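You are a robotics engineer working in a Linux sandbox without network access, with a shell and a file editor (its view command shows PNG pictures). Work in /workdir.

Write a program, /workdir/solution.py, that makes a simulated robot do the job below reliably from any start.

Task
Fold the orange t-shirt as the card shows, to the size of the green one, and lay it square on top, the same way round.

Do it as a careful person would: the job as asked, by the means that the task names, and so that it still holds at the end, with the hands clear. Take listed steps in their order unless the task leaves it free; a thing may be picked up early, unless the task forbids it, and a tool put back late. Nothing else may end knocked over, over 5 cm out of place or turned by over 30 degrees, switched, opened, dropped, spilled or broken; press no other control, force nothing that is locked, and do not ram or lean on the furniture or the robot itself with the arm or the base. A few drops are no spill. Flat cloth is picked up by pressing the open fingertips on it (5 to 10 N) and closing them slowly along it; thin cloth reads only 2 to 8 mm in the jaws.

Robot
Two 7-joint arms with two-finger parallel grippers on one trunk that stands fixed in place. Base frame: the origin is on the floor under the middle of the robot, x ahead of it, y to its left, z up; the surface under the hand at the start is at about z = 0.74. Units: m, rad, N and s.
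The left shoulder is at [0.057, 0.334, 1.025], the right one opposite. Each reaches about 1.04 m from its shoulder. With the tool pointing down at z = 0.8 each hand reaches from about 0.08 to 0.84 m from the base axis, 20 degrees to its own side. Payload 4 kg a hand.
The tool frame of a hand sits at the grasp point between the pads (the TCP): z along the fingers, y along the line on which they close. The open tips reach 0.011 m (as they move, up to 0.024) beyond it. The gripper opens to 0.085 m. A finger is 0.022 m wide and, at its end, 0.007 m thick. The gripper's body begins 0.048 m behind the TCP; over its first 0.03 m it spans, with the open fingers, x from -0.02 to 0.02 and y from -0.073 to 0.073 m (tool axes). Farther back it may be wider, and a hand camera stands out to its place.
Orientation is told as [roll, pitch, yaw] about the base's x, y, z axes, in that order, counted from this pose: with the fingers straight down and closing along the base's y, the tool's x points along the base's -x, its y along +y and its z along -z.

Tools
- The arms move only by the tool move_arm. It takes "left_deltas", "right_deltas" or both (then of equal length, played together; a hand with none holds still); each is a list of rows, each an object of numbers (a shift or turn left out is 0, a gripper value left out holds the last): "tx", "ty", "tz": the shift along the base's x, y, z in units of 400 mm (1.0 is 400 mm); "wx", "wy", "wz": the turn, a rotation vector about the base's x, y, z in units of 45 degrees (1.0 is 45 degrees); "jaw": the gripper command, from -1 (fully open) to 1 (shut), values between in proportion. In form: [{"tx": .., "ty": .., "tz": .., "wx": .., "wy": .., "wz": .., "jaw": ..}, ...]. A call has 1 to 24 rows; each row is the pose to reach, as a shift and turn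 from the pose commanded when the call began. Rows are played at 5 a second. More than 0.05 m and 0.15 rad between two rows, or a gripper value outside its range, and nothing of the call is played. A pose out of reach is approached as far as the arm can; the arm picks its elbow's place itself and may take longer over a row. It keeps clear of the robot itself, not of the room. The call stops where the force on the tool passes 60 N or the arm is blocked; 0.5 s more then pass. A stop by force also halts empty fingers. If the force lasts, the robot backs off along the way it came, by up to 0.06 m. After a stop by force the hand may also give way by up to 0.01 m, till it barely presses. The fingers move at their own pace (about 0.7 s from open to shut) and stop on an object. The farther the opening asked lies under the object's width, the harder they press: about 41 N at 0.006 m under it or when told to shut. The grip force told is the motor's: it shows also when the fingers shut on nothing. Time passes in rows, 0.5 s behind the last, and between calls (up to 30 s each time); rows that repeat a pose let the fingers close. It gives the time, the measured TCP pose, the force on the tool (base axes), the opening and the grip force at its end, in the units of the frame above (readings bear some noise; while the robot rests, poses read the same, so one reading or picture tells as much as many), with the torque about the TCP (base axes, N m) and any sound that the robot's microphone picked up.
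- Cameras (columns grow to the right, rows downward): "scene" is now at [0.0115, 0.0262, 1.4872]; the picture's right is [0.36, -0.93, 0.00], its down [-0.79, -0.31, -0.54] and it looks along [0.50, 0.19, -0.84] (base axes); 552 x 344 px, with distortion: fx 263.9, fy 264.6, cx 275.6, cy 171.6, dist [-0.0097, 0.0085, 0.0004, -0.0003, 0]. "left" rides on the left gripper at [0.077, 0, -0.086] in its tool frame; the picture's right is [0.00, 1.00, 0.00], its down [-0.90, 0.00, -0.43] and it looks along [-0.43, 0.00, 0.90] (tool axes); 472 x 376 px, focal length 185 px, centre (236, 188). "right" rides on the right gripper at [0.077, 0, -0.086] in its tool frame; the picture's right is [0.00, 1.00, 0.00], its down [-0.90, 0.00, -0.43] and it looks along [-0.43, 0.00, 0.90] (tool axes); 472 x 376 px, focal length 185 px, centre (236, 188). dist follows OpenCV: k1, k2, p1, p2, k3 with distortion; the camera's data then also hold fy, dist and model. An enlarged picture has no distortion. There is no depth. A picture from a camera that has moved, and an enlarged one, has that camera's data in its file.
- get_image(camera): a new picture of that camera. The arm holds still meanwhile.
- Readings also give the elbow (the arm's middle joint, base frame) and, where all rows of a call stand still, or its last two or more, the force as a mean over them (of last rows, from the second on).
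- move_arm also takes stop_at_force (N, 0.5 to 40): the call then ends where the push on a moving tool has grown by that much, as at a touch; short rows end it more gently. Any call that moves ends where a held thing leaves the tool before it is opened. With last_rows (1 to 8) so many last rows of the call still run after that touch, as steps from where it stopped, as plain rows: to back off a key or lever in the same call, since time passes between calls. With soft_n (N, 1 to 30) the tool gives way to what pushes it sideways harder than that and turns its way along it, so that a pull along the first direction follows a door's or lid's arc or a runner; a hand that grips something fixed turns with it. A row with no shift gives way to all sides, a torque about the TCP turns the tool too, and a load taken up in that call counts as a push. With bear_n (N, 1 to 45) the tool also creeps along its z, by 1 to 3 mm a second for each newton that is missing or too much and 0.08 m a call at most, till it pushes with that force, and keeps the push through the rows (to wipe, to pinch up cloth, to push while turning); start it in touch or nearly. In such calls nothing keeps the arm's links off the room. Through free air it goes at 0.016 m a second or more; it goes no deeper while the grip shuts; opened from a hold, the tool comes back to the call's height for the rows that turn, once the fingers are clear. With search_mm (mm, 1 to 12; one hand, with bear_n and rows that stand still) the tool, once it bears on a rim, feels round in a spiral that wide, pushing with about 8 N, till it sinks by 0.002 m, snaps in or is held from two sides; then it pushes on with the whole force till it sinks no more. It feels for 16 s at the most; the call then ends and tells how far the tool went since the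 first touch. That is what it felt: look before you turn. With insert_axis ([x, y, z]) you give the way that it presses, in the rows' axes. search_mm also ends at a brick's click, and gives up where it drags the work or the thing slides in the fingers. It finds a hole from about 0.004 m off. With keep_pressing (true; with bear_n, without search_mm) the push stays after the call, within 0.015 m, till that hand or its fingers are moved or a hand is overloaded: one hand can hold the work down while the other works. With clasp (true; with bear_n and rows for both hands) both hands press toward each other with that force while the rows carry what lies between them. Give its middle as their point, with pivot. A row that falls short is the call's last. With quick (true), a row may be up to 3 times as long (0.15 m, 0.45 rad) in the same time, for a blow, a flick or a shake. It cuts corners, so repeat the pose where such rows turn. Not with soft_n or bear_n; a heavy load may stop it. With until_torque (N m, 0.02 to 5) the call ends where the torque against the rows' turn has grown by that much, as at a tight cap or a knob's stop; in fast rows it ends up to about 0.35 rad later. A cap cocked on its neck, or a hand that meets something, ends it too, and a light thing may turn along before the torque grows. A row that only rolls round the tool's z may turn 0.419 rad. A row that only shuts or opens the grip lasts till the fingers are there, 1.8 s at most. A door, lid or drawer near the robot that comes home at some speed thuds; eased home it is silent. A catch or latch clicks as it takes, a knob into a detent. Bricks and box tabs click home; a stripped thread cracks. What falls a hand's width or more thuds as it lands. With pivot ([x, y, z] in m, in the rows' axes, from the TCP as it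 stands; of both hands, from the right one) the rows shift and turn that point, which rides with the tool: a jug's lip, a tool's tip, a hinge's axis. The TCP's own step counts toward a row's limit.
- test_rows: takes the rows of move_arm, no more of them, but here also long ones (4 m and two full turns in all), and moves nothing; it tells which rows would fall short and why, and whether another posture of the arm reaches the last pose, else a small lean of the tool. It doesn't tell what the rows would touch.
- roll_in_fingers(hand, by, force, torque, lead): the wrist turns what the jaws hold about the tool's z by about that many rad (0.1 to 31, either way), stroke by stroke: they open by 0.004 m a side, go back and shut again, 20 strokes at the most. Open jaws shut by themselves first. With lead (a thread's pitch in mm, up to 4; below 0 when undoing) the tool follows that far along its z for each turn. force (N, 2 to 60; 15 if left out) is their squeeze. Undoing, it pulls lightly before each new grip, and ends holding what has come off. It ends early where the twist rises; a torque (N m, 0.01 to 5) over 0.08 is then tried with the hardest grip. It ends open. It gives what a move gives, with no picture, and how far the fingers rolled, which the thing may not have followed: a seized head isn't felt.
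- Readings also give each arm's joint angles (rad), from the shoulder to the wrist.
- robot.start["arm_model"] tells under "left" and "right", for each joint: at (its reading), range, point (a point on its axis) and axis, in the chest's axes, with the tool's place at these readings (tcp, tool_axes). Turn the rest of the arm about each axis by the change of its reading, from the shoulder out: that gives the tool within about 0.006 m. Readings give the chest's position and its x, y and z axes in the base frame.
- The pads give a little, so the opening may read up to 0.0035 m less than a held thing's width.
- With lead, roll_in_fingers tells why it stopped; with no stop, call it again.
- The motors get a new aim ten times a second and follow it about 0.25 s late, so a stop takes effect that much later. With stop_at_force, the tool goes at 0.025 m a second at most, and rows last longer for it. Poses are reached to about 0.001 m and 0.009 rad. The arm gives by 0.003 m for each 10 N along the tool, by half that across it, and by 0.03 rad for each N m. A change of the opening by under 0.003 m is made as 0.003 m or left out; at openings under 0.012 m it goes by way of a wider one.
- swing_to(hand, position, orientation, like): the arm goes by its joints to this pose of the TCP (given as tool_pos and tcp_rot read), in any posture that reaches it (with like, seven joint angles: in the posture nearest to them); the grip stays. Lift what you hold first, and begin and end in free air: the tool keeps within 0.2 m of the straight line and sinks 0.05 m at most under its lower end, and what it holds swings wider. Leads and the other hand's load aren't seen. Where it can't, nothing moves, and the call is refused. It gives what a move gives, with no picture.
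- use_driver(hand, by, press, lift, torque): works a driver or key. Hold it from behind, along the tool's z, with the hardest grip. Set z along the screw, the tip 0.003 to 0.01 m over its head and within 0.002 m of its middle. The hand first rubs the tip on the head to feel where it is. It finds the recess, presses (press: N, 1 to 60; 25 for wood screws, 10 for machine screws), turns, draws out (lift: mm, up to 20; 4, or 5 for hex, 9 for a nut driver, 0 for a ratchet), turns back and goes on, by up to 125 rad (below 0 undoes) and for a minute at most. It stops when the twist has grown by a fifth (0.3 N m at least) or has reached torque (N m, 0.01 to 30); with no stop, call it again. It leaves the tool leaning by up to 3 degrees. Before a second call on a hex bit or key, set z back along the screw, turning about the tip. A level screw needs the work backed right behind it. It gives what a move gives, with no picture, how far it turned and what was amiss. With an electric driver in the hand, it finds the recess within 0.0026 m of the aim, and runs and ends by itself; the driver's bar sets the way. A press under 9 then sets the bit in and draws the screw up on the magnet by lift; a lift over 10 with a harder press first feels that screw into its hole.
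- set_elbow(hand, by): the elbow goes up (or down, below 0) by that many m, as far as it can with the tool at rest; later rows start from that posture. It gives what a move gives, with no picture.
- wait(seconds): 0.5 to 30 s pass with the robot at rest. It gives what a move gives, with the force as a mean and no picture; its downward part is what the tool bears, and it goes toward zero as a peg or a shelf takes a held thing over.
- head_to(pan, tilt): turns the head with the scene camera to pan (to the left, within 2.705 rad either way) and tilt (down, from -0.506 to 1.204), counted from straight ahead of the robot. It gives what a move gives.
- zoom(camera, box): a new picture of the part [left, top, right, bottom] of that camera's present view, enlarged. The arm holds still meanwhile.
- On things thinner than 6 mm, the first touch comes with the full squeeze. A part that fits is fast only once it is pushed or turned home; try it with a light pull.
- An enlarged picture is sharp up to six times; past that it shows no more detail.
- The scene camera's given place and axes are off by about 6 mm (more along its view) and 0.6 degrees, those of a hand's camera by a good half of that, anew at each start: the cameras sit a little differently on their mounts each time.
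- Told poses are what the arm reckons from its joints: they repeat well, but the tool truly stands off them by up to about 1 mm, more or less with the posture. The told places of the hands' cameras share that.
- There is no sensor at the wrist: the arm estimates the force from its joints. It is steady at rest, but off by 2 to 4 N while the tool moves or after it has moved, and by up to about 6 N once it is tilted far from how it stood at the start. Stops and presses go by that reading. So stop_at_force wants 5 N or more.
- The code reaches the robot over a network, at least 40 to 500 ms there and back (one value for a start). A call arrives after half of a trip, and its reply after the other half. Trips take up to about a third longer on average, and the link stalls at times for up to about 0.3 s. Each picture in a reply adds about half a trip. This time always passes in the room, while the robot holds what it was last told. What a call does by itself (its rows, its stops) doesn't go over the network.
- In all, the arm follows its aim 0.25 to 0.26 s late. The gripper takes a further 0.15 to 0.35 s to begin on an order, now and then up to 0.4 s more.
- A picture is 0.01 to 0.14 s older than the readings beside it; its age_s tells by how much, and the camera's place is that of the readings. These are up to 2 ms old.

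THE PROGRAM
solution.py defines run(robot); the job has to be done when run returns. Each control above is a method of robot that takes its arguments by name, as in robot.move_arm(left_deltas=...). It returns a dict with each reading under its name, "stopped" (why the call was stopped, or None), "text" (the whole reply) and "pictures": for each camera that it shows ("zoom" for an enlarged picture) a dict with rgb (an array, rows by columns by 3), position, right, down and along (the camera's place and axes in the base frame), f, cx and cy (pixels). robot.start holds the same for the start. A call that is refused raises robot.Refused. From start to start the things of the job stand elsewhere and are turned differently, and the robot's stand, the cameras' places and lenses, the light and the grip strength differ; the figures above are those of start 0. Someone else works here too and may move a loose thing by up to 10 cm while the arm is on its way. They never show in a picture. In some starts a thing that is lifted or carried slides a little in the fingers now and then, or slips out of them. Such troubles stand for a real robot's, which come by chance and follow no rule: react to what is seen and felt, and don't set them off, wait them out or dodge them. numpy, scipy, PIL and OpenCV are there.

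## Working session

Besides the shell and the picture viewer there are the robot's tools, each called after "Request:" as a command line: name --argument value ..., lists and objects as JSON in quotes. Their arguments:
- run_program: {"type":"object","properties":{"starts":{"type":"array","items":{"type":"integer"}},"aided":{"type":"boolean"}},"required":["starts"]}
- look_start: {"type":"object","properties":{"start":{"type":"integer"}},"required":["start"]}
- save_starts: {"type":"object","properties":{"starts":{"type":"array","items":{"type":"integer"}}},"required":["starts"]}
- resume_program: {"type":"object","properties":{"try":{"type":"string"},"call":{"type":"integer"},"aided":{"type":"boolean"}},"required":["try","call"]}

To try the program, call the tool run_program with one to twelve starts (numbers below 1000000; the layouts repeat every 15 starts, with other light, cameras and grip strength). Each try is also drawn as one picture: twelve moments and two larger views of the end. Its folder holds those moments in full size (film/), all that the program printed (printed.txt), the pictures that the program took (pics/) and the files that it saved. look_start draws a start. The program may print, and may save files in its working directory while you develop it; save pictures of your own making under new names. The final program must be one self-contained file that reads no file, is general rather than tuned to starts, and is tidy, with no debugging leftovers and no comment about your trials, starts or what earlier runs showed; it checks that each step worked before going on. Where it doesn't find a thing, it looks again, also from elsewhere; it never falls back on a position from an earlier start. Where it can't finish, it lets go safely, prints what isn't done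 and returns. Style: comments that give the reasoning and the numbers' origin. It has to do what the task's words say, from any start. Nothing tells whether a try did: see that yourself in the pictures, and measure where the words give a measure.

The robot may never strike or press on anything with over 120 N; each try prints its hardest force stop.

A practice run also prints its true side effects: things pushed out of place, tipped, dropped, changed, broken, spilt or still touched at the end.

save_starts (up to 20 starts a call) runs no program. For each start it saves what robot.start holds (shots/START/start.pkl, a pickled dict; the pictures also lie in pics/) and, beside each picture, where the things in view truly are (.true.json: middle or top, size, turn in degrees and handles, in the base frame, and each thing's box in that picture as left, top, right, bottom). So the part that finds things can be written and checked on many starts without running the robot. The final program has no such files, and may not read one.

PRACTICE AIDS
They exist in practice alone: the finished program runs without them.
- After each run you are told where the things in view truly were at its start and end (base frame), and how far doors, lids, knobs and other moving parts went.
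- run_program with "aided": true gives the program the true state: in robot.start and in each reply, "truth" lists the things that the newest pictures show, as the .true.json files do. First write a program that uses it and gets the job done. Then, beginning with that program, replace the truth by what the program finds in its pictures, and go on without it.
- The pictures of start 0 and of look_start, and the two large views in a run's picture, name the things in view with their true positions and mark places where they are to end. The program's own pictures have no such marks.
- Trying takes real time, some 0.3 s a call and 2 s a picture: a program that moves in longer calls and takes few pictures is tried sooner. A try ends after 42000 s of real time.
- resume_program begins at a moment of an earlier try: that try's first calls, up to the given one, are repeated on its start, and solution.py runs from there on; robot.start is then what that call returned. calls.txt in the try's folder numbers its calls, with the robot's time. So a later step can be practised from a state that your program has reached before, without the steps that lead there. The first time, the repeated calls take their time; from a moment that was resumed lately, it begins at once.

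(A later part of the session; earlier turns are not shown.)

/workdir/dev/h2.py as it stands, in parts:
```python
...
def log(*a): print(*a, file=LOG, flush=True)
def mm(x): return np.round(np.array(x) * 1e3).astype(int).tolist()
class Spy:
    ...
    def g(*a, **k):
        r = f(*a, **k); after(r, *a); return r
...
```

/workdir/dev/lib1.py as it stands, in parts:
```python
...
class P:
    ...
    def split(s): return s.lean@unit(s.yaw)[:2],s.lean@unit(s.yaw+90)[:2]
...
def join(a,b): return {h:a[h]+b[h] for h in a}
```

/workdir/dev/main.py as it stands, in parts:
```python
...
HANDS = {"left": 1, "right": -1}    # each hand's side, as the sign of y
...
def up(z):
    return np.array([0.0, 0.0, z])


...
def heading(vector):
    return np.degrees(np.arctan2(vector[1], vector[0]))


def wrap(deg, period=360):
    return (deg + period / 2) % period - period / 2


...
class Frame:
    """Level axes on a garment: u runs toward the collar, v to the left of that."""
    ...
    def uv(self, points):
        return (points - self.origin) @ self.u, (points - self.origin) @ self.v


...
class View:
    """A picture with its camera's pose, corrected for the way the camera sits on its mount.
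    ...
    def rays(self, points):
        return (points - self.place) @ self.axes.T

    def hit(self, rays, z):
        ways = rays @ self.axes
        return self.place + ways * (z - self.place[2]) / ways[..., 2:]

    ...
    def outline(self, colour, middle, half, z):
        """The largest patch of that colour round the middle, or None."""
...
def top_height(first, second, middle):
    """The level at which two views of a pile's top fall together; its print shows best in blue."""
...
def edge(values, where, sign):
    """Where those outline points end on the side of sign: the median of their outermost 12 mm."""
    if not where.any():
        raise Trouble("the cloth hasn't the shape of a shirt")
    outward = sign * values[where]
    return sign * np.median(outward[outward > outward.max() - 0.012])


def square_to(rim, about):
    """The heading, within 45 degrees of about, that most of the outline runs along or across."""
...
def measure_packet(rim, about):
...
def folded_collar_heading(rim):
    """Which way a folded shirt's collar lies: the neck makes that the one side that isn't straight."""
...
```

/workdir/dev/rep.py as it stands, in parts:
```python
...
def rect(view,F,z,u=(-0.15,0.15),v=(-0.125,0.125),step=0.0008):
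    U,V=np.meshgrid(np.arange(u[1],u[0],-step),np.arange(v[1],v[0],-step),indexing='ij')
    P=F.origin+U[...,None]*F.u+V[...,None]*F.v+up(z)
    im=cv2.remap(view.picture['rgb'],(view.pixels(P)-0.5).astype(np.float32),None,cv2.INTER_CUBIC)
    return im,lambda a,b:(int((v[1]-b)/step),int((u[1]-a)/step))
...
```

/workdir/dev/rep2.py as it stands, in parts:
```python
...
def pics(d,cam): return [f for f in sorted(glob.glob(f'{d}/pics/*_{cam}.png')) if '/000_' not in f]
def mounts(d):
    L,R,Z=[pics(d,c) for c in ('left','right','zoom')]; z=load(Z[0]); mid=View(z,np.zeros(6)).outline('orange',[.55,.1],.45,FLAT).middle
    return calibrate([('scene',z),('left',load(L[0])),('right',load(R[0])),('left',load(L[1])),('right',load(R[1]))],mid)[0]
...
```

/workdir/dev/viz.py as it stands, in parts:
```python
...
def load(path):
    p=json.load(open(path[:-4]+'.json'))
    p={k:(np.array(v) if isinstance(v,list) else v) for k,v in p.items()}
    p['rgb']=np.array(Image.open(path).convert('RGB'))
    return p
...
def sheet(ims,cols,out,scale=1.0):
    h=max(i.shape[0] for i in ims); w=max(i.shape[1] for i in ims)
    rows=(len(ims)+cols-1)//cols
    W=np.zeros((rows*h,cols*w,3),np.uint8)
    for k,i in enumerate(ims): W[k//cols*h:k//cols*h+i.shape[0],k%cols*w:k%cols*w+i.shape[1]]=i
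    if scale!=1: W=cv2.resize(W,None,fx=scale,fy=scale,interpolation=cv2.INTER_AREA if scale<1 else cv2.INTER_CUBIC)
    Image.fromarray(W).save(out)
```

Request:
run_program --starts '[0,1,2,3,4,5,6,7,10,11,12,13]' --aided true

```text
start 0: the program ran to its end; ended at 214 s after 95 calls; force stops 0; side effects: none; picture: runs/026_start0/film.png
truly, at the start (base frame, m): orange t-shirt middle [0.53, 0.116, 0.742], its own corners (two of the hem, then the upper outer ends) [[0.715, -0.101, 0.742], [0.383, -0.129, 0.742], [0.268, 0.209, 0.743], [0.771, 0.252, 0.743]], the middle of its top edge [0.512, 0.318, 0.742], 100% lying open; folded green t-shirt middle [0.492, -0.331, 0.78], turned -72.0 degrees; folded blue t-shirt middle [0.49, -0.325, 0.759], turned -75.0 degrees; pile board middle [0.489, -0.329, 0.744], turned -74.0 degrees; folding card middle [0.787, -0.369, 0.873], turned -86.0 degrees
truly, at the end (base frame, m): orange t-shirt middle [0.472, -0.338, 0.804], its own corners (two of the hem, then the upper outer ends) [[0.564, -0.271, 0.799], [0.583, -0.346, 0.797], [0.483, -0.291, 0.804], [0.506, -0.395, 0.801]], the middle of its top edge [0.578, -0.297, 0.799], 26% lying open; folded green t-shirt middle [0.492, -0.331, 0.78], turned -72.0 degrees; folded blue t-shirt middle [0.49, -0.325, 0.759], turned -75.0 degrees; pile board middle [0.489, -0.329, 0.744], turned -74.0 degrees; folding card middle [0.787, -0.369, 0.873], turned -86.0 degrees
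folded and on the pile: 0.228 x 0.178 m on a pile of 0.220 x 0.179, edges within 0.011, 0.005 sticks out

start 1: the program ran to its end; ended at 228 s after 102 calls; force stops 0; side effects: none; picture: runs/026_start1/film.png
truly, at the start (base frame, m): orange t-shirt middle [0.53, 0.153, 0.742], its own corners (two of the hem, then the upper outer ends) [[0.381, 0.397, 0.742], [0.713, 0.372, 0.742], [0.772, 0.02, 0.743], [0.269, 0.058, 0.743]], the middle of its top edge [0.514, -0.048, 0.742], 100% lying open; folded green t-shirt middle [0.415, -0.273, 0.78], turned -106.0 degrees; folded blue t-shirt middle [0.413, -0.269, 0.759], turned -109.0 degrees; pile board middle [0.413, -0.269, 0.744], turned -107.0 degrees
truly, at the end (base frame, m): orange t-shirt middle [0.407, -0.27, 0.804], its own corners (two of the hem, then the upper outer ends) [[0.523, -0.262, 0.797], [0.485, -0.352, 0.797], [0.451, -0.227, 0.8], [0.44, -0.329, 0.814]], the middle of its top edge [0.517, -0.298, 0.794], 27% lying open; folded green t-shirt middle [0.415, -0.273, 0.78], turned -106.0 degrees; folded blue t-shirt middle [0.413, -0.269, 0.759], turned -109.0 degrees; pile board middle [0.413, -0.269, 0.744], turned -107.0 degrees; folding card middle [0.743, -0.307, 0.873], turned -91.0 degrees
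folded and on the pile: 0.231 x 0.189 m on a pile of 0.221 x 0.180, edges within 0.008, 0.005 sticks out

start 2: the program ran to its end; ended at 193 s after 109 calls; force stops 0; side effects: none; picture: runs/026_start2/film.png
truly, at the start (base frame, m): orange t-shirt middle [0.58, 0.203, 0.742], its own corners (two of the hem, then the upper outer ends) [[0.408, 0.431, 0.742], [0.74, 0.44, 0.742], [0.836, 0.096, 0.743], [0.331, 0.082, 0.743]], the middle of its top edge [0.586, 0.001, 0.742], 100% lying open; folded green t-shirt middle [0.486, -0.223, 0.78], turned -106.0 degrees; folded blue t-shirt middle [0.484, -0.22, 0.759], turned -109.0 degrees; pile board middle [0.484, -0.22, 0.744], turned -107.0 degrees
truly, at the end (base frame, m): orange t-shirt middle [0.474, -0.219, 0.804], its own corners (two of the hem, then the upper outer ends) [[0.586, -0.207, 0.795], [0.55, -0.274, 0.807], [0.524, -0.182, 0.801], [0.513, -0.274, 0.813]], the middle of its top edge [0.584, -0.252, 0.792], 27% lying open; folded green t-shirt middle [0.486, -0.223, 0.78], turned -106.0 degrees; folded blue t-shirt middle [0.484, -0.22, 0.759], turned -109.0 degrees; pile board middle [0.484, -0.22, 0.744], turned -107.0 degrees; folding card middle [0.86, -0.255, 0.873], turned -94.0 degrees
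folded and on the pile: 0.233 x 0.187 m on a pile of 0.223 x 0.182, edges within 0.008, 0.010 sticks out

start 3: the program ran to its end; ended at 213 s after 109 calls; force stops 0; side effects: none; picture: runs/026_start3/film.png
truly, at the start (base frame, m): orange t-shirt middle [0.529, 0.103, 0.742], its own corners (two of the hem, then the upper outer ends) [[0.388, 0.351, 0.742], [0.719, 0.317, 0.742], [0.769, -0.037, 0.743], [0.267, 0.015, 0.743]], the middle of its top edge [0.509, -0.098, 0.742], 100% lying open; folded green t-shirt middle [0.474, -0.307, 0.78], turned -63.0 degrees; folded blue t-shirt middle [0.47, -0.308, 0.759], turned -66.0 degrees; pile board middle [0.47, -0.306, 0.744], turned -64.0 degrees
truly, at the end (base frame, m): orange t-shirt middle [0.465, -0.313, 0.803], its own corners (two of the hem, then the upper outer ends) [[0.544, -0.248, 0.795], [0.565, -0.293, 0.806], [0.469, -0.251, 0.799], [0.528, -0.33, 0.81]], the middle of its top edge [0.567, -0.26, 0.792], 26% lying open; folded green t-shirt middle [0.474, -0.307, 0.78], turned -63.0 degrees; folded blue t-shirt middle [0.47, -0.308, 0.759], turned -66.0 degrees; pile board middle [0.47, -0.306, 0.744], turned -64.0 degrees; folding card middle [0.777, -0.351, 0.873], turned -87.0 degrees
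folded and on the pile: 0.231 x 0.174 m on a pile of 0.221 x 0.180, edges within 0.009, 0.008 sticks out

start 4: the program ran to its end; ended at 187 s after 95 calls; force stops 0; side effects: none; picture: runs/026_start4/film.png
truly, at the start (base frame, m): orange t-shirt middle [0.53, 0.166, 0.742], its own corners (two of the hem, then the upper outer ends) [[0.712, -0.054, 0.742], [0.379, -0.077, 0.742], [0.27, 0.263, 0.743], [0.774, 0.298, 0.743]], the middle of its top edge [0.516, 0.368, 0.742], 100% lying open; folded green t-shirt middle [0.415, -0.25, 0.78], turned -112.0 degrees; folded blue t-shirt middle [0.414, -0.242, 0.759], turned -115.0 degrees; pile board middle [0.414, -0.246, 0.744], turned -113.0 degrees
truly, at the end (base frame, m): orange t-shirt middle [0.397, -0.244, 0.805], its own corners (two of the hem, then the upper outer ends) [[0.505, -0.249, 0.801], [0.472, -0.315, 0.796], [0.441, -0.207, 0.806], [0.39, -0.309, 0.8]], the middle of its top edge [0.508, -0.28, 0.793], 25% lying open; folded green t-shirt middle [0.415, -0.25, 0.78], turned -112.0 degrees; folded blue t-shirt middle [0.413, -0.242, 0.759], turned -115.0 degrees; pile board middle [0.414, -0.246, 0.744], turned -113.0 degrees; folding card middle [0.778, -0.317, 0.873], turned -82.0 degrees
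folded and on the pile: 0.238 x 0.179 m on a pile of 0.223 x 0.181, edges within 0.009, 0.007 sticks out

start 5: the program ran to its end; ended at 224 s after 102 calls; force stops 0; side effects: none; picture: runs/026_start5/film.png
truly, at the start (base frame, m): orange t-shirt middle [0.53, 0.116, 0.742], its own corners (two of the hem, then the upper outer ends) [[0.697, -0.115, 0.742], [0.364, -0.116, 0.742], [0.277, 0.23, 0.743], [0.782, 0.232, 0.743]], the middle of its top edge [0.529, 0.319, 0.742], 100% lying open; folded green t-shirt middle [0.417, -0.373, 0.78], turned -101.0 degrees; folded blue t-shirt middle [0.415, -0.373, 0.759], turned -104.0 degrees; pile board middle [0.414, -0.369, 0.744], turned -102.0 degrees
truly, at the end (base frame, m): orange t-shirt middle [0.395, -0.364, 0.804], its own corners (two of the hem, then the upper outer ends) [[0.502, -0.342, 0.796], [0.478, -0.431, 0.794], [0.456, -0.331, 0.815], [0.42, -0.421, 0.8]], the middle of its top edge [0.512, -0.379, 0.792], 27% lying open; folded green t-shirt middle [0.417, -0.373, 0.78], turned -101.0 degrees; folded blue t-shirt middle [0.415, -0.373, 0.759], turned -104.0 degrees; pile board middle [0.414, -0.369, 0.744], turned -102.0 degrees
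folded and on the pile: 0.241 x 0.186 m on a pile of 0.220 x 0.180, edges within 0.020, 0.012 sticks out

start 6: the program ran to its end; ended at 166 s after 95 calls; force stops 0; side effects: none; picture: runs/026_start6/film.png
truly, at the start (base frame, m): orange t-shirt middle [0.529, 0.216, 0.742], its own corners (two of the hem, then the upper outer ends) [[0.717, 0.001, 0.742], [0.386, -0.03, 0.742], [0.267, 0.306, 0.743], [0.77, 0.354, 0.743]], the middle of its top edge [0.51, 0.418, 0.742], 100% lying open; folded green t-shirt middle [0.382, -0.214, 0.78], turned -93.0 degrees; folded blue t-shirt middle [0.38, -0.214, 0.759], turned -95.0 degrees; pile board middle [0.379, -0.211, 0.744], turned -94.0 degrees
truly, at the end (base frame, m): orange t-shirt middle [0.363, -0.212, 0.804], its own corners (two of the hem, then the upper outer ends) [[0.473, -0.177, 0.8], [0.453, -0.259, 0.795], [0.392, -0.164, 0.805], [0.388, -0.273, 0.8]], the middle of its top edge [0.483, -0.216, 0.792], 27% lying open; folded green t-shirt middle [0.382, -0.214, 0.78], turned -93.0 degrees; folded blue t-shirt middle [0.38, -0.214, 0.759], turned -95.0 degrees; pile board middle [0.379, -0.211, 0.744], turned -94.0 degrees
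folded and on the pile: 0.237 x 0.181 m on a pile of 0.220 x 0.180, edges within 0.014, 0.008 sticks out

start 7: the program ran to its end; ended at 188 s after 102 calls; force stops 0; side effects: none; picture: runs/026_start7/film.png
truly, at the start (base frame, m): orange t-shirt middle [0.53, 0.116, 0.742], its own corners (two of the hem, then the upper outer ends) [[0.697, -0.116, 0.742], [0.364, -0.116, 0.742], [0.278, 0.231, 0.743], [0.782, 0.231, 0.743]], the middle of its top edge [0.53, 0.319, 0.742], 100% lying open; folded green t-shirt middle [0.478, -0.302, 0.78], turned -96.0 degrees; folded blue t-shirt middle [0.477, -0.304, 0.759], turned -99.0 degrees; pile board middle [0.476, -0.298, 0.744], turned -97.0 degrees; folding card middle [0.779, -0.354, 0.873], turned -91.0 degrees
truly, at the end (base frame, m): orange t-shirt middle [0.467, -0.303, 0.803], its own corners (two of the hem, then the upper outer ends) [[0.58, -0.243, 0.799], [0.562, -0.341, 0.795], [0.501, -0.255, 0.805], [0.481, -0.374, 0.802]], the middle of its top edge [0.584, -0.317, 0.795], 27% lying open; folded green t-shirt middle [0.478, -0.302, 0.78], turned -96.0 degrees; folded blue t-shirt middle [0.477, -0.304, 0.759], turned -99.0 degrees; pile board middle [0.476, -0.298, 0.744], turned -97.0 degrees; folding card middle [0.779, -0.354, 0.873], turned -91.0 degrees
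folded and on the pile: 0.234 x 0.181 m on a pile of 0.221 x 0.180, edges within 0.013, 0.010 sticks out

start 10: the program ran to its end; ended at 224 s after 96 calls; force stops 0; side effects: none; picture: runs/026_start10/film.png
truly, at the start (base frame, m): orange t-shirt middle [0.529, 0.103, 0.742], its own corners (two of the hem, then the upper outer ends) [[0.385, 0.35, 0.742], [0.716, 0.319, 0.742], [0.77, -0.034, 0.743], [0.268, 0.012, 0.743]], the middle of its top edge [0.511, -0.098, 0.742], 100% lying open
truly, at the end (base frame, m): orange t-shirt middle [0.455, -0.358, 0.804], its own corners (two of the hem, then the upper outer ends) [[0.57, -0.375, 0.797], [0.533, -0.439, 0.798], [0.506, -0.317, 0.801], [0.46, -0.407, 0.805]], the middle of its top edge [0.549, -0.415, 0.798], 25% lying open; folded green t-shirt middle [0.471, -0.37, 0.78], turned -118.0 degrees; folded blue t-shirt middle [0.469, -0.362, 0.759], turned -121.0 degrees; pile board middle [0.47, -0.366, 0.744], turned -119.0 degrees; folding card middle [0.827, -0.374, 0.873], turned -84.0 degrees
folded and on the pile: 0.230 x 0.177 m on a pile of 0.223 x 0.181, edges within 0.012, 0.009 sticks out

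start 11: the program ran to its end; ended at 183 s after 95 calls; force stops 0; side effects: none; picture: runs/026_start11/film.png
truly, at the start (base frame, m): orange t-shirt middle [0.53, 0.166, 0.742], its own corners (two of the hem, then the upper outer ends) [[0.694, -0.068, 0.742], [0.361, -0.064, 0.742], [0.279, 0.284, 0.743], [0.784, 0.278, 0.743]], the middle of its top edge [0.532, 0.369, 0.742], 100% lying open; folded green t-shirt middle [0.44, -0.262, 0.78], turned -96.0 degrees; folded blue t-shirt middle [0.439, -0.264, 0.759], turned -99.0 degrees; pile board middle [0.438, -0.258, 0.744], turned -98.0 degrees
truly, at the end (base frame, m): orange t-shirt middle [0.429, -0.26, 0.806], its own corners (two of the hem, then the upper outer ends) [[0.537, -0.234, 0.8], [0.513, -0.313, 0.8], [0.467, -0.217, 0.808], [0.449, -0.323, 0.81]], the middle of its top edge [0.547, -0.271, 0.792], 25% lying open; folded green t-shirt middle [0.44, -0.262, 0.78], turned -96.0 degrees; folded blue t-shirt middle [0.439, -0.264, 0.759], turned -99.0 degrees; pile board middle [0.438, -0.258, 0.744], turned -98.0 degrees; folding card middle [0.754, -0.308, 0.873], turned -90.0 degrees
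folded and on the pile: 0.231 x 0.173 m on a pile of 0.220 x 0.178, edges within 0.009, 0.004 sticks out

start 12: the program ran to its end; ended at 191 s after 103 calls; force stops 0; side effects: none; picture: runs/026_start12/film.png
truly, at the start (base frame, m): orange t-shirt middle [0.53, 0.116, 0.742], its own corners (two of the hem, then the upper outer ends) [[0.711, -0.104, 0.742], [0.379, -0.126, 0.742], [0.27, 0.214, 0.743], [0.774, 0.247, 0.743]], the middle of its top edge [0.516, 0.318, 0.742], 100% lying open; folded green t-shirt middle [0.455, -0.347, 0.78], turned -82.0 degrees; folded blue t-shirt middle [0.455, -0.338, 0.759], turned -84.0 degrees; pile board middle [0.452, -0.344, 0.744], turned -83.0 degrees; folding card middle [0.777, -0.362, 0.873], turned -89.0 degrees
truly, at the end (base frame, m): orange t-shirt middle [0.436, -0.349, 0.804], its own corners (two of the hem, then the upper outer ends) [[0.534, -0.289, 0.795], [0.547, -0.371, 0.796], [0.456, -0.295, 0.804], [0.468, -0.407, 0.8]], the middle of its top edge [0.545, -0.321, 0.794], 25% lying open; folded green t-shirt middle [0.455, -0.347, 0.78], turned -82.0 degrees; folded blue t-shirt middle [0.455, -0.338, 0.759], turned -84.0 degrees; pile board middle [0.452, -0.344, 0.744], turned -83.0 degrees; folding card middle [0.777, -0.362, 0.873], turned -89.0 degrees
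folded and on the pile: 0.230 x 0.179 m on a pile of 0.221 x 0.180, edges within 0.011, 0.008 sticks out

start 13: the program ran to its end; ended at 184 s after 96 calls; force stops 0; side effects: none; picture: runs/026_start13/film.png
truly, at the start (base frame, m): orange t-shirt middle [0.53, 0.116, 0.742], its own corners (two of the hem, then the upper outer ends) [[0.697, -0.116, 0.742], [0.364, -0.116, 0.742], [0.278, 0.231, 0.743], [0.782, 0.231, 0.743]], the middle of its top edge [0.53, 0.319, 0.742], 100% lying open; folded green t-shirt middle [0.496, -0.359, 0.78], turned -103.0 degrees; folded blue t-shirt middle [0.495, -0.358, 0.759], turned -105.0 degrees; pile board middle [0.494, -0.355, 0.744], turned -104.0 degrees
truly, at the end (base frame, m): orange t-shirt middle [0.462, -0.35, 0.804], its own corners (two of the hem, then the upper outer ends) [[0.587, -0.334, 0.8], [0.558, -0.4, 0.797], [0.498, -0.312, 0.803], [0.456, -0.409, 0.798]], the middle of its top edge [0.573, -0.369, 0.796], 25% lying open; folded green t-shirt middle [0.496, -0.359, 0.78], turned -103.0 degrees; folded blue t-shirt middle [0.495, -0.358, 0.759], turned -105.0 degrees; pile board middle [0.494, -0.355, 0.744], turned -104.0 degrees; folding card middle [0.809, -0.366, 0.873], turned -98.0 degrees
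folded and on the pile: 0.223 x 0.175 m on a pile of 0.221 x 0.180, edges within 0.022, 0.008 sticks out
```

```bash
cd /workdir/dev; cp main_019.py ../solution.py; cp main.py main_026.py; python rep3.py 026
```

```text
  0 {} packet 227 [171, 173, 175]
     hung w[7.7, 7.7] neck[6, 181] hem[38, 189][-36, 185] -> laid[92, 6]
     end top 0.831 neck[92, 6] u[-121, 107] v[-95, 91] box[228, 186] widths[174, 177, 185] out 5 ang -0.3
  1 {} packet 224 [172, 172, 172]
     hung w[7.7, 6.8] neck[7, 185] hem[37, 191][-39, 186] -> laid[103, 16]
     hung w[7.7, 6.8] neck[6, 188] hem[40, 193][-47, 188] -> laid[106, 4]
     end top 0.824 neck[105, 4] u[-113, 114] v[-95, 97] box[226, 193] widths[173, 185, 188] out 5 ang 0.0
  2 {} packet 226 [169, 172, 173]
     hung w[7.6, 6.8] neck[-5, 187] hem[32, 190][-35, 185] -> laid[101, 12]
     hung w[7.2, 6.8] neck[-1, 188] hem[36, 190][-31, 185] -> laid[101, -7]
     hung w[7.2, 6.8] neck[-5, 188] hem[37, 190][-30, 185] -> laid[102, 0]
     end top 0.826 neck[102, -1] u[-116, 112] v[-99, 99] box[229, 198] widths[176, 183, 197] out 10 ang -0.3
  3 {} packet 223 [170, 171, 172]
     hung w[7.5, 7.1] neck[5, 182] hem[28, 187][-30, 188] -> laid[95, 20]
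     hung w[7.1, 6.8] neck[0, 185] hem[23, 187][-30, 186] -> laid[101, -2]
     hung w[7.1, 6.8] neck[-1, 187] hem[20, 187][-27, 188] -> laid[103, 0]
     end top 0.826 neck[104, 0] u[-114, 113] v[-95, 89] box[227, 184] widths[171, 169, 182] out 8 ang -0.8
  4 {} packet 225 [172, 174, 176]
     hung w[7.2, 6.7] neck[4, 185] hem[33, 190][-32, 187] -> laid[98, 8]
     end top 0.829 neck[97, 7] u[-123, 116] v[-97, 93] box[239, 190] widths[174, 176, 189] out 7 ang 0.5
  5 {} packet 229 [171, 174, 172]
     hung w[7.2, 7.6] neck[8, 186] hem[37, 182][-36, 181] -> laid[95, 19]
     hung w[7.2, 7.6] neck[10, 187] hem[43, 183][-37, 181] -> laid[95, 11]
     end top 0.826 neck[94, 12] u[-130, 110] v[-101, 102] box[241, 203] widths[174, 184, 203] out 11 ang -1.5
  6 {} packet 224 [172, 174, 175]
     hung w[6.8, 7.7] neck[-1, 187] hem[36, 194][-39, 181] -> laid[102, 4]
     end top 0.828 neck[101, 3] u[-124, 113] v[-97, 94] box[237, 191] widths[174, 185, 189] out 7 ang -1.8
  7 {} packet 225 [171, 174, 174]
     hung w[7.6, 7.2] neck[-17, 186] hem[38, 193][-44, 178] -> laid[97, -16]
     hung w[7.2, 7.2] neck[-19, 190] hem[49, 193][-39, 178] -> laid[107, -4]
     end top 0.824 neck[107, -4] u[-115, 119] v[-94, 103] box[233, 197] widths[180, 178, 194] out 10 ang 3.0
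 10 {} packet 225 [171, 172, 174]
     hung w[6.5, 7.7] neck[0, 180] hem[35, 192][-30, 190] -> laid[90, -2]
     end top 0.827 neck[90, -3] u[-121, 106] v[-91, 98] box[226, 189] widths[175, 174, 188] out 9 ang -0.6
 11 {} packet 225 [171, 172, 172]
     hung w[6.4, 7.2] neck[-6, 191] hem[31, 193][-43, 182] -> laid[107, 2]
     end top 0.827 neck[107, 2] u[-117, 114] v[-85, 94] box[232, 180] widths[172, 172, 175] out 5 ang -0.3
 12 {} packet 227 [172, 174, 179]
     hung w[6.5, 6.8] neck[6, 182] hem[41, 194][-37, 192] -> laid[93, 14]
     end top 0.827 neck[93, 13] u[-124, 111] v[-93, 98] box[234, 191] widths[177, 180, 191] out 8 ang 2.7
 13 {} packet 224 [173, 174, 175]
     hung w[7.7, 7.7] neck[8, 175] hem[39, 193][-27, 185] -> laid[78, 7]
     end top 0.827 neck[77, 8] u[-136, 89] v[-89, 97] box[225, 187] widths[176, 172, 187] out 8 ang 2.1
```

View /tmp/a.png

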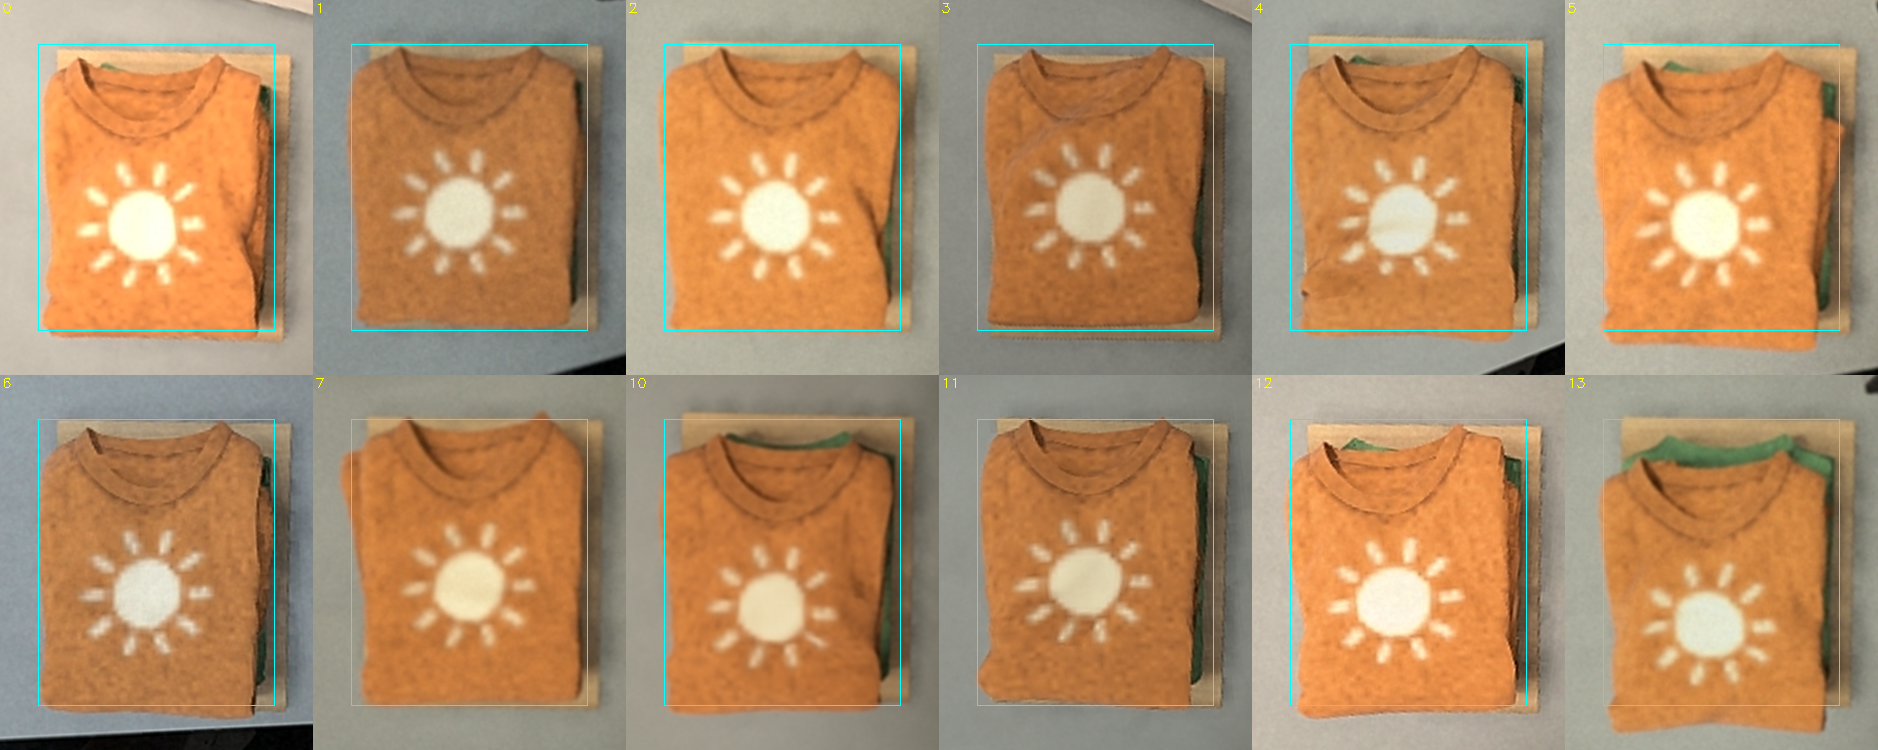

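```bash
cd /workdir/dev; ls ../runs/026_start0/pics | tail -6; cat > hull.py <<'E'
from rep2 import *
import re,json
pre=sys.argv[1]
for d in sorted(glob.glob(f'/workdir/runs/{pre}_start*'),key=lambda d:int(d.split('start')[1])):
    t=open(d+'/log.txt').read(); M=mounts(d); T=[(m[1],json.loads(m[2])) for m in re.finditer(r'TRUTH (\w+) (\{.*\})',t)]; g=T[-1][1]['g']; o=T[-1][1]['o']; F=Frame(g['centre'],g['yaw']+90)
    A=View(load(pics(d,'right')[-1]),M['right']); B=View(load(pics(d,'zoom')[-1]),M['scene'])
    ra=A.rays(A.outline('orange',F.origin,.22,.803).points); rb=B.rays(B.outline('orange',F.origin,.22,.803).points)
    zs=np.arange(.78,.835,.001); out=[]
    for at in (-.085,-.01,.06):
        row=[]
        for s in (1,-1):
            e=[]
            for z in zs:
                two=[]
                for v,r in ((A,ra),(B,rb)):
                    u,w=F.uv(v.hit(r,z)); k=np.abs(u-at)<.008; two.append((s*w[k]).max() if k.any() else -1)
                e.append(min(two))
            row.append((s*max(e),zs[np.argmax(e)]))
        out.append(f'L{mm(row[0][0])}@{mm(row[0][1])} R{mm(row[1][0])}@{mm(row[1][1])}')
    b=o['box']; p=A.picture; q=lambda x,y:mm(F.uv(A.hit(np.array([(x-p['cx'])/p['f'],(y-p['cy'])/p['f'],1]),.803)))
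    print(d.split('start')[1],' | '.join(out),'corners',[mm(F.uv(np.array(c)))+[mm(c[2])] for c in o['corners']])
E
python hull.py 026
```

```text
111_right.json
111_right.png
117_right.json
117_right.png
118_zoom.json
118_zoom.pngTraceback (most recent call last):
  File "/workdir/dev/hull.py", line 20, in <module>
    b=o['box']; p=A.picture; q=lambda x,y:mm(F.uv(A.hit(np.array([(x-p['cx'])/p['f'],(y-p['cy'])/p['f'],1]),.803)))
      ~^^^^^^^
KeyError: 'box'
```

View /tmp/b.png

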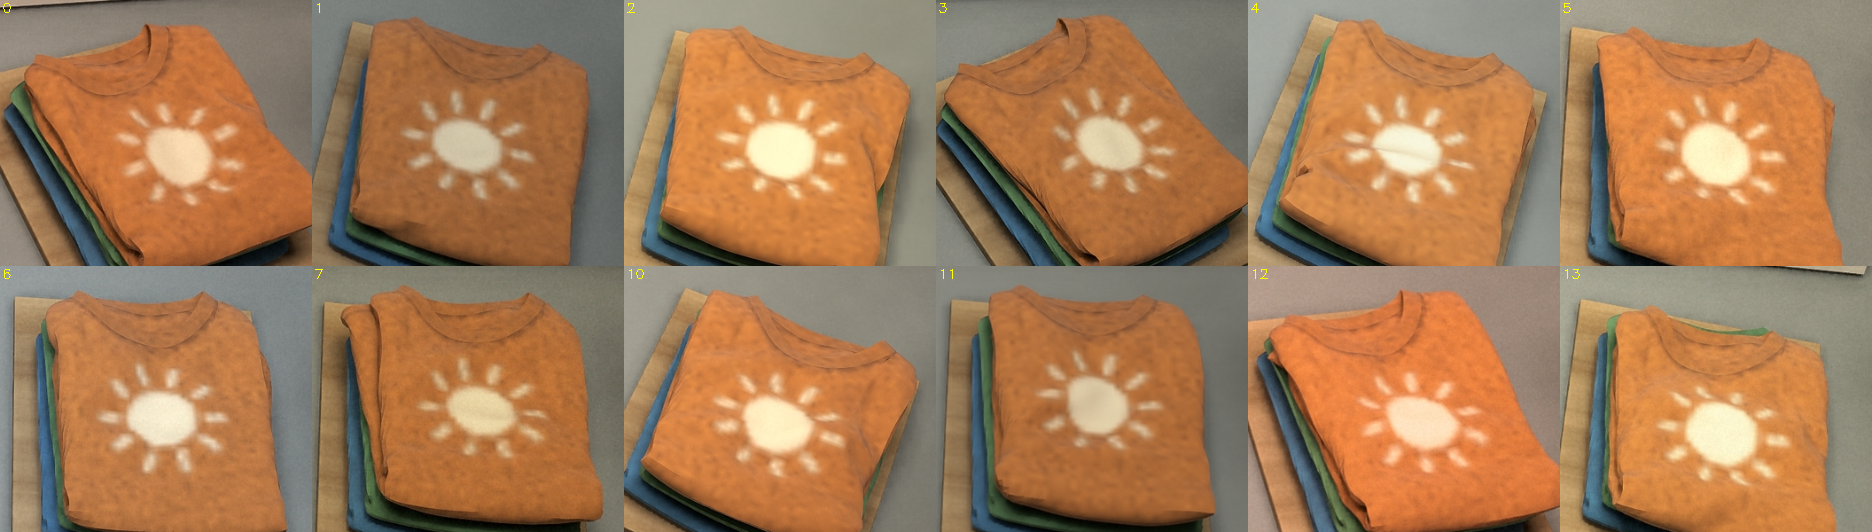

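```bash
cd /workdir/dev; sed -i '/b=o\[.box.\]/d' hull.py; python hull.py 026
```

```text
0 L87@805 R-87@786 | L89@801 R-92@780 | L90@803 R-95@780 corners [[-116, -80, 812], [85, -84, 809], [89, 77, 809], [-110, 82, 808]]
1 L87@805 R-85@795 | L91@807 R-93@781 | L99@801 R-91@799 corners [[93, -86, 799], [94, 94, 798], [-100, 84, 816], [-103, -80, 815]]
2 L83@810 R-89@783 | L90@810 R-90@780 | L99@801 R-99@780 corners [[87, -90, 797], [95, 91, 799], [-104, 81, 812], [-111, -81, 810]]
3 L86@801 R-87@780 | L87@800 R-86@792 | L91@797 R-94@796 corners [[-106, -81, 807], [102, -81, 803], [89, 87, 795], [-106, 80, 813]]
4 L81@802 R-90@780 | L85@805 R-91@780 | L87@792 R-96@780 corners [[98, -76, 797], [88, 85, 803], [-103, 80, 812], [-112, -80, 818]]
5 L91@808 R-81@813 | L95@809 R-91@788 | L102@801 R-100@780 corners [[91, -79, 798], [79, 100, 798], [-116, 83, 814], [-119, -76, 822]]
6 L83@819 R-82@818 | L86@815 R-93@794 | L90@807 R-93@781 corners [[-114, -78, 822], [97, -78, 795], [91, 85, 798], [-107, 80, 820]]
7 L82@810 R-94@780 | L90@799 R-93@780 | L105@798 R-94@780 corners [[122, -58, 800], [87, 101, 800], [-104, 75, 813], [-105, -85, 812]]
10 L86@814 R-83@810 | L90@809 R-84@782 | L95@798 R-92@780 corners [[83, -83, 808], [83, 88, 809], [-110, 85, 808], [-113, -78, 804]]
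11 L87@815 R-79@815 | L86@806 R-85@803 | L87@810 R-83@814 corners [[101, -79, 797], [101, 83, 799], [-103, 76, 817], [-109, -76, 823]]
12 L85@809 R-90@815 | L90@808 R-92@802 | L98@800 R-93@796 corners [[-111, -85, 808], [94, -75, 810], [80, 93, 800], [-115, 76, 821]]
13 L86@805 R-87@804 | L91@807 R-86@800 | L91@811 R-84@801 corners [[69, -83, 799], [69, 85, 801], [-125, 79, 817], [-130, -82, 806]]
```

```bash
cd /workdir/dev; cat > lg.py <<'E'
from rep2 import *
import re,json
pre=sys.argv[1]; idx=lambda f:int(os.path.basename(f)[:3])
for d in sorted(glob.glob(f'/workdir/runs/{pre}_start*'),key=lambda d:int(d.split('start')[1])):
    t=open(d+'/log.txt').read(); M=mounts(d); T=[(m[1],json.loads(m[2])) for m in re.finditer(r'TRUTH (\w+) (\{.*\})',t)]; g=T[-1][1]['g']; F=Frame(g['centre'],g['yaw']+90)
    look=[x for k,x in T if k=='look'][-1]['o']; pin=[x for k,x in T if k=='pinch'][-1]; tips=np.array(pin['tips']); G=Frame(tips.mean(0),heading(tips[0]-tips[1])-90); f=lambda P:mm(G.uv(np.array(P)))
    h=[x for k,x in T if k=='hung'][0]; ht=np.array(h['tips']); laid=[x for k,x in T if k=='laid']; lt=np.array(laid[0]['tips'])
    s=f"{d.split('start')[1]:>2} table top {look['top_z']} neck{f(look['neck'])} hem{f(look['own_corners'][0])}{f(look['own_corners'][1])} tipz{mm(tips[:,2])} | head err {wrap(heading(ht[0]-ht[1])-90-F.deg):.1f} hands{mm(F.uv(lt.mean(0)))} tilt{np.round(h['tilts'][0][1])}"
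    L=[l for l in pics(d,'left')][-len(laid):]
    for l,x in zip(L,laid):
        r=min(pics(d,'right'),key=lambda f:abs(idx(f)-idx(l))); V={'left':View(load(l),M['left']),'right':View(load(r),M['right'])}; sides=[]; col=[]
        for hand,sg in HANDS.items():
            rim=V[hand].outline('orange',F.origin,.2,.799); u,v=F.uv(rim.points[rim.clear]); sides.append(edge(v,(np.abs(u-.055)<.025)&(sg*v>.045),sg)); col.append([u[sg*v>0.015].max(),np.median(u[(np.abs(sg*v-.072)<.006)&(u>.06)]),np.median(u[(np.abs(v)<.015)&(u>.06)])])
        s+=f"\n      true neck{mm(F.uv(np.array(x['o']['neck'])))} sides{mm(sides)} point/shoulder/neck L{mm(col[0])} R{mm(col[1])}"
    print(s)
E
python lg.py 026
```

```text
 0 table top 0.779 neck[-163, 7] hem[-185, 22][-178, -27] tipz[746, 747] | head err 0.5 hands[-63, 1] tilt25.0
      true neck[92, 6] sides[91, -91] point/shoulder/neck L[107, 101, 93] R[113, 102, 94]
 1 table top 0.775 neck[-163, 1] hem[-183, 25][-175, -22] tipz[747, 746] | head err 1.0 hands[-64, 2] tilt25.0
      true neck[103, 16] sides[104, -78] point/shoulder/neck L[100, 96, 99] R[114, 87, 96]
      true neck[106, 4] sides[96, -91] point/shoulder/neck L[109, 108, 101] R[111, 103, 99]
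 2 table top 0.775 neck[-166, -1] hem[-182, 23][-178, -33] tipz[746, 746] | head err 0.9 hands[-66, 1] tilt25.0
      true neck[101, 12] sides[105, -79] point/shoulder/neck L[105, 101, 98] R[109, 89, 94]
      true neck[101, -7] sides[93, -98] point/shoulder/neck L[112, 104, 98] R[107, 100, 95]
      true neck[102, 0] sides[99, -96] point/shoulder/neck L[111, 104, 98] R[112, 101, 96]
 3 table top 0.772 neck[-162, -2] hem[-180, 23][-178, -20] tipz[745, 748] | head err 1.2 hands[-63, 2] tilt25.0
      true neck[95, 20] sides[103, -76] point/shoulder/neck L[97, 95, 94] R[104, 76, 92]
      true neck[101, -2] sides[89, -90] point/shoulder/neck L[108, 96, 94] R[108, 100, 92]
      true neck[103, 0] sides[92, -89] point/shoulder/neck L[112, 101, 96] R[111, 106, 93]
 4 table top 0.771 neck[-164, 5] hem[-181, 27][-179, -27] tipz[747, 748] | head err 0.9 hands[-64, 0] tilt25.0
      true neck[98, 8] sides[94, -93] point/shoulder/neck L[109, 104, 94] R[116, 106, 97]
 5 table top 0.774 neck[-172, 0] hem[-176, 22][-176, -24] tipz[747, 746] | head err 0.7 hands[-64, 0] tilt27.0
      true neck[95, 19] sides[100, -88] point/shoulder/neck L[93, 92, 92] R[110, 80, 92]
      true neck[95, 11] sides[101, -93] point/shoulder/neck L[97, 93, 89] R[107, 96, 90]
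 6 table top 0.776 neck[-163, 2] hem[-181, 22][-171, -24] tipz[746, 747] | head err 1.0 hands[-64, 0] tilt25.0
      true neck[102, 4] sides[93, -91] point/shoulder/neck L[103, 96, 95] R[113, 102, 97]
 7 table top 0.775 neck[-163, 7] hem[-179, 28][-172, -23] tipz[747, 747] | head err 1.1 hands[-64, 0] tilt25.0
      true neck[97, -16] sides[87, -104] point/shoulder/neck L[115, 97, 95] R[106, 105, 97]
      true neck[107, -4] sides[101, -94] point/shoulder/neck L[119, 112, 106] R[125, 115, 107]
10 table top 0.774 neck[-162, -1] hem[-182, 23][-178, -23] tipz[746, 746] | head err 0.9 hands[-65, 2] tilt42.0
      true neck[90, -2] sides[95, -90] point/shoulder/neck L[106, 100, 92] R[113, 101, 91]
11 table top 0.777 neck[-166, 8] hem[-180, 24][-176, -22] tipz[746, 747] | head err 0.4 hands[-63, 2] tilt25.0
      true neck[107, 2] sides[91, -90] point/shoulder/neck L[111, 106, 99] R[113, 108, 99]
12 table top 0.771 neck[-159, 5] hem[-184, 29][-183, -25] tipz[745, 747] | head err 1.3 hands[-64, 0] tilt25.0
      true neck[93, 14] sides[96, -90] point/shoulder/neck L[99, 97, 90] R[112, 110, 91]
13 table top 0.776 neck[-160, 5] hem[-177, 18][-176, -31] tipz[747, 747] | head err 1.0 hands[-65, 1] tilt36.0
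      true neck[78, 7] sides[95, -86] point/shoulder/neck L[94, 87, 79] R[89, 77, 78]
```

```bash
cd /workdir/dev; cat > ph.py <<'E'
from rep2 import *
import re,json
rows=[]
for pre in ('011','019'):
    for row in open(f'truth_{pre}.txt').read().strip().split('\n'):
        n,*t=row.split(); rows.append((f'/workdir/runs/{pre}_start{n}',list(map(float,t[:3]))))
out=[]
for d,t in rows:
    M=mounts(d); F=Frame(t[:2],t[2]+90); above=View(load(pics(d,'right')[2]),M['right']); scene=View(load(pics(d,'zoom')[3]),M['scene']); mid=F.origin+up(.78); top=top_height(scene,above,mid); r=[]
    for v in (above,scene):
        rim=v.outline('green',mid,.2,top-.006); P=measure_packet(rim,folded_collar_heading(rim)); u,w=F.uv(rim.points)
        r+=[wrap(P.frame.deg-F.deg),wrap(square_to(rim,F.deg)-F.deg),*np.array(F.uv(P.frame.origin))*1e3,*np.array(F.uv(P.frame.at(P.length,0)))*1e3,1e3*np.median(u[(np.abs(w)<.015)&(u>.05)])]
    out.append(r+[top*1e3])
out=np.array(out); np.set_printoptions(precision=1,suppress=True,linewidth=200); print('deg square fold_u fold_v collar_u collar_v neck (hand | scene) top'); print(out.mean(0)); print(out.std(0))
ims=[]
for d,t in rows[:3]:
    M=mounts(d); F=Frame(t[:2],t[2]+90)
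    for v in (View(load(pics(d,'right')[2]),M['right']),View(load(pics(d,'zoom')[3]),M['scene'])):
        im,px=rect(v,F,0.78); cv2.rectangle(im,px(.1145,.0945),px(-.1145,-.0945),(0,255,255),1); ims.append(im)
sheet(ims,6,'/tmp/a.png')
E
python ph.py
```

```text
deg square fold_u fold_v collar_u collar_v neck (hand | scene) top
[   0.8   -1.2 -111.     0.2  110.1    3.3   97.8    0.8    2.  -112.5   -3.5  111.2   -0.4   97.7  784.7]
[0.3 0.3 0.9 0.9 0.9 0.9 1.  0.3 0.6 1.4 1.5 1.3 2.1 1.4 1.9]
```

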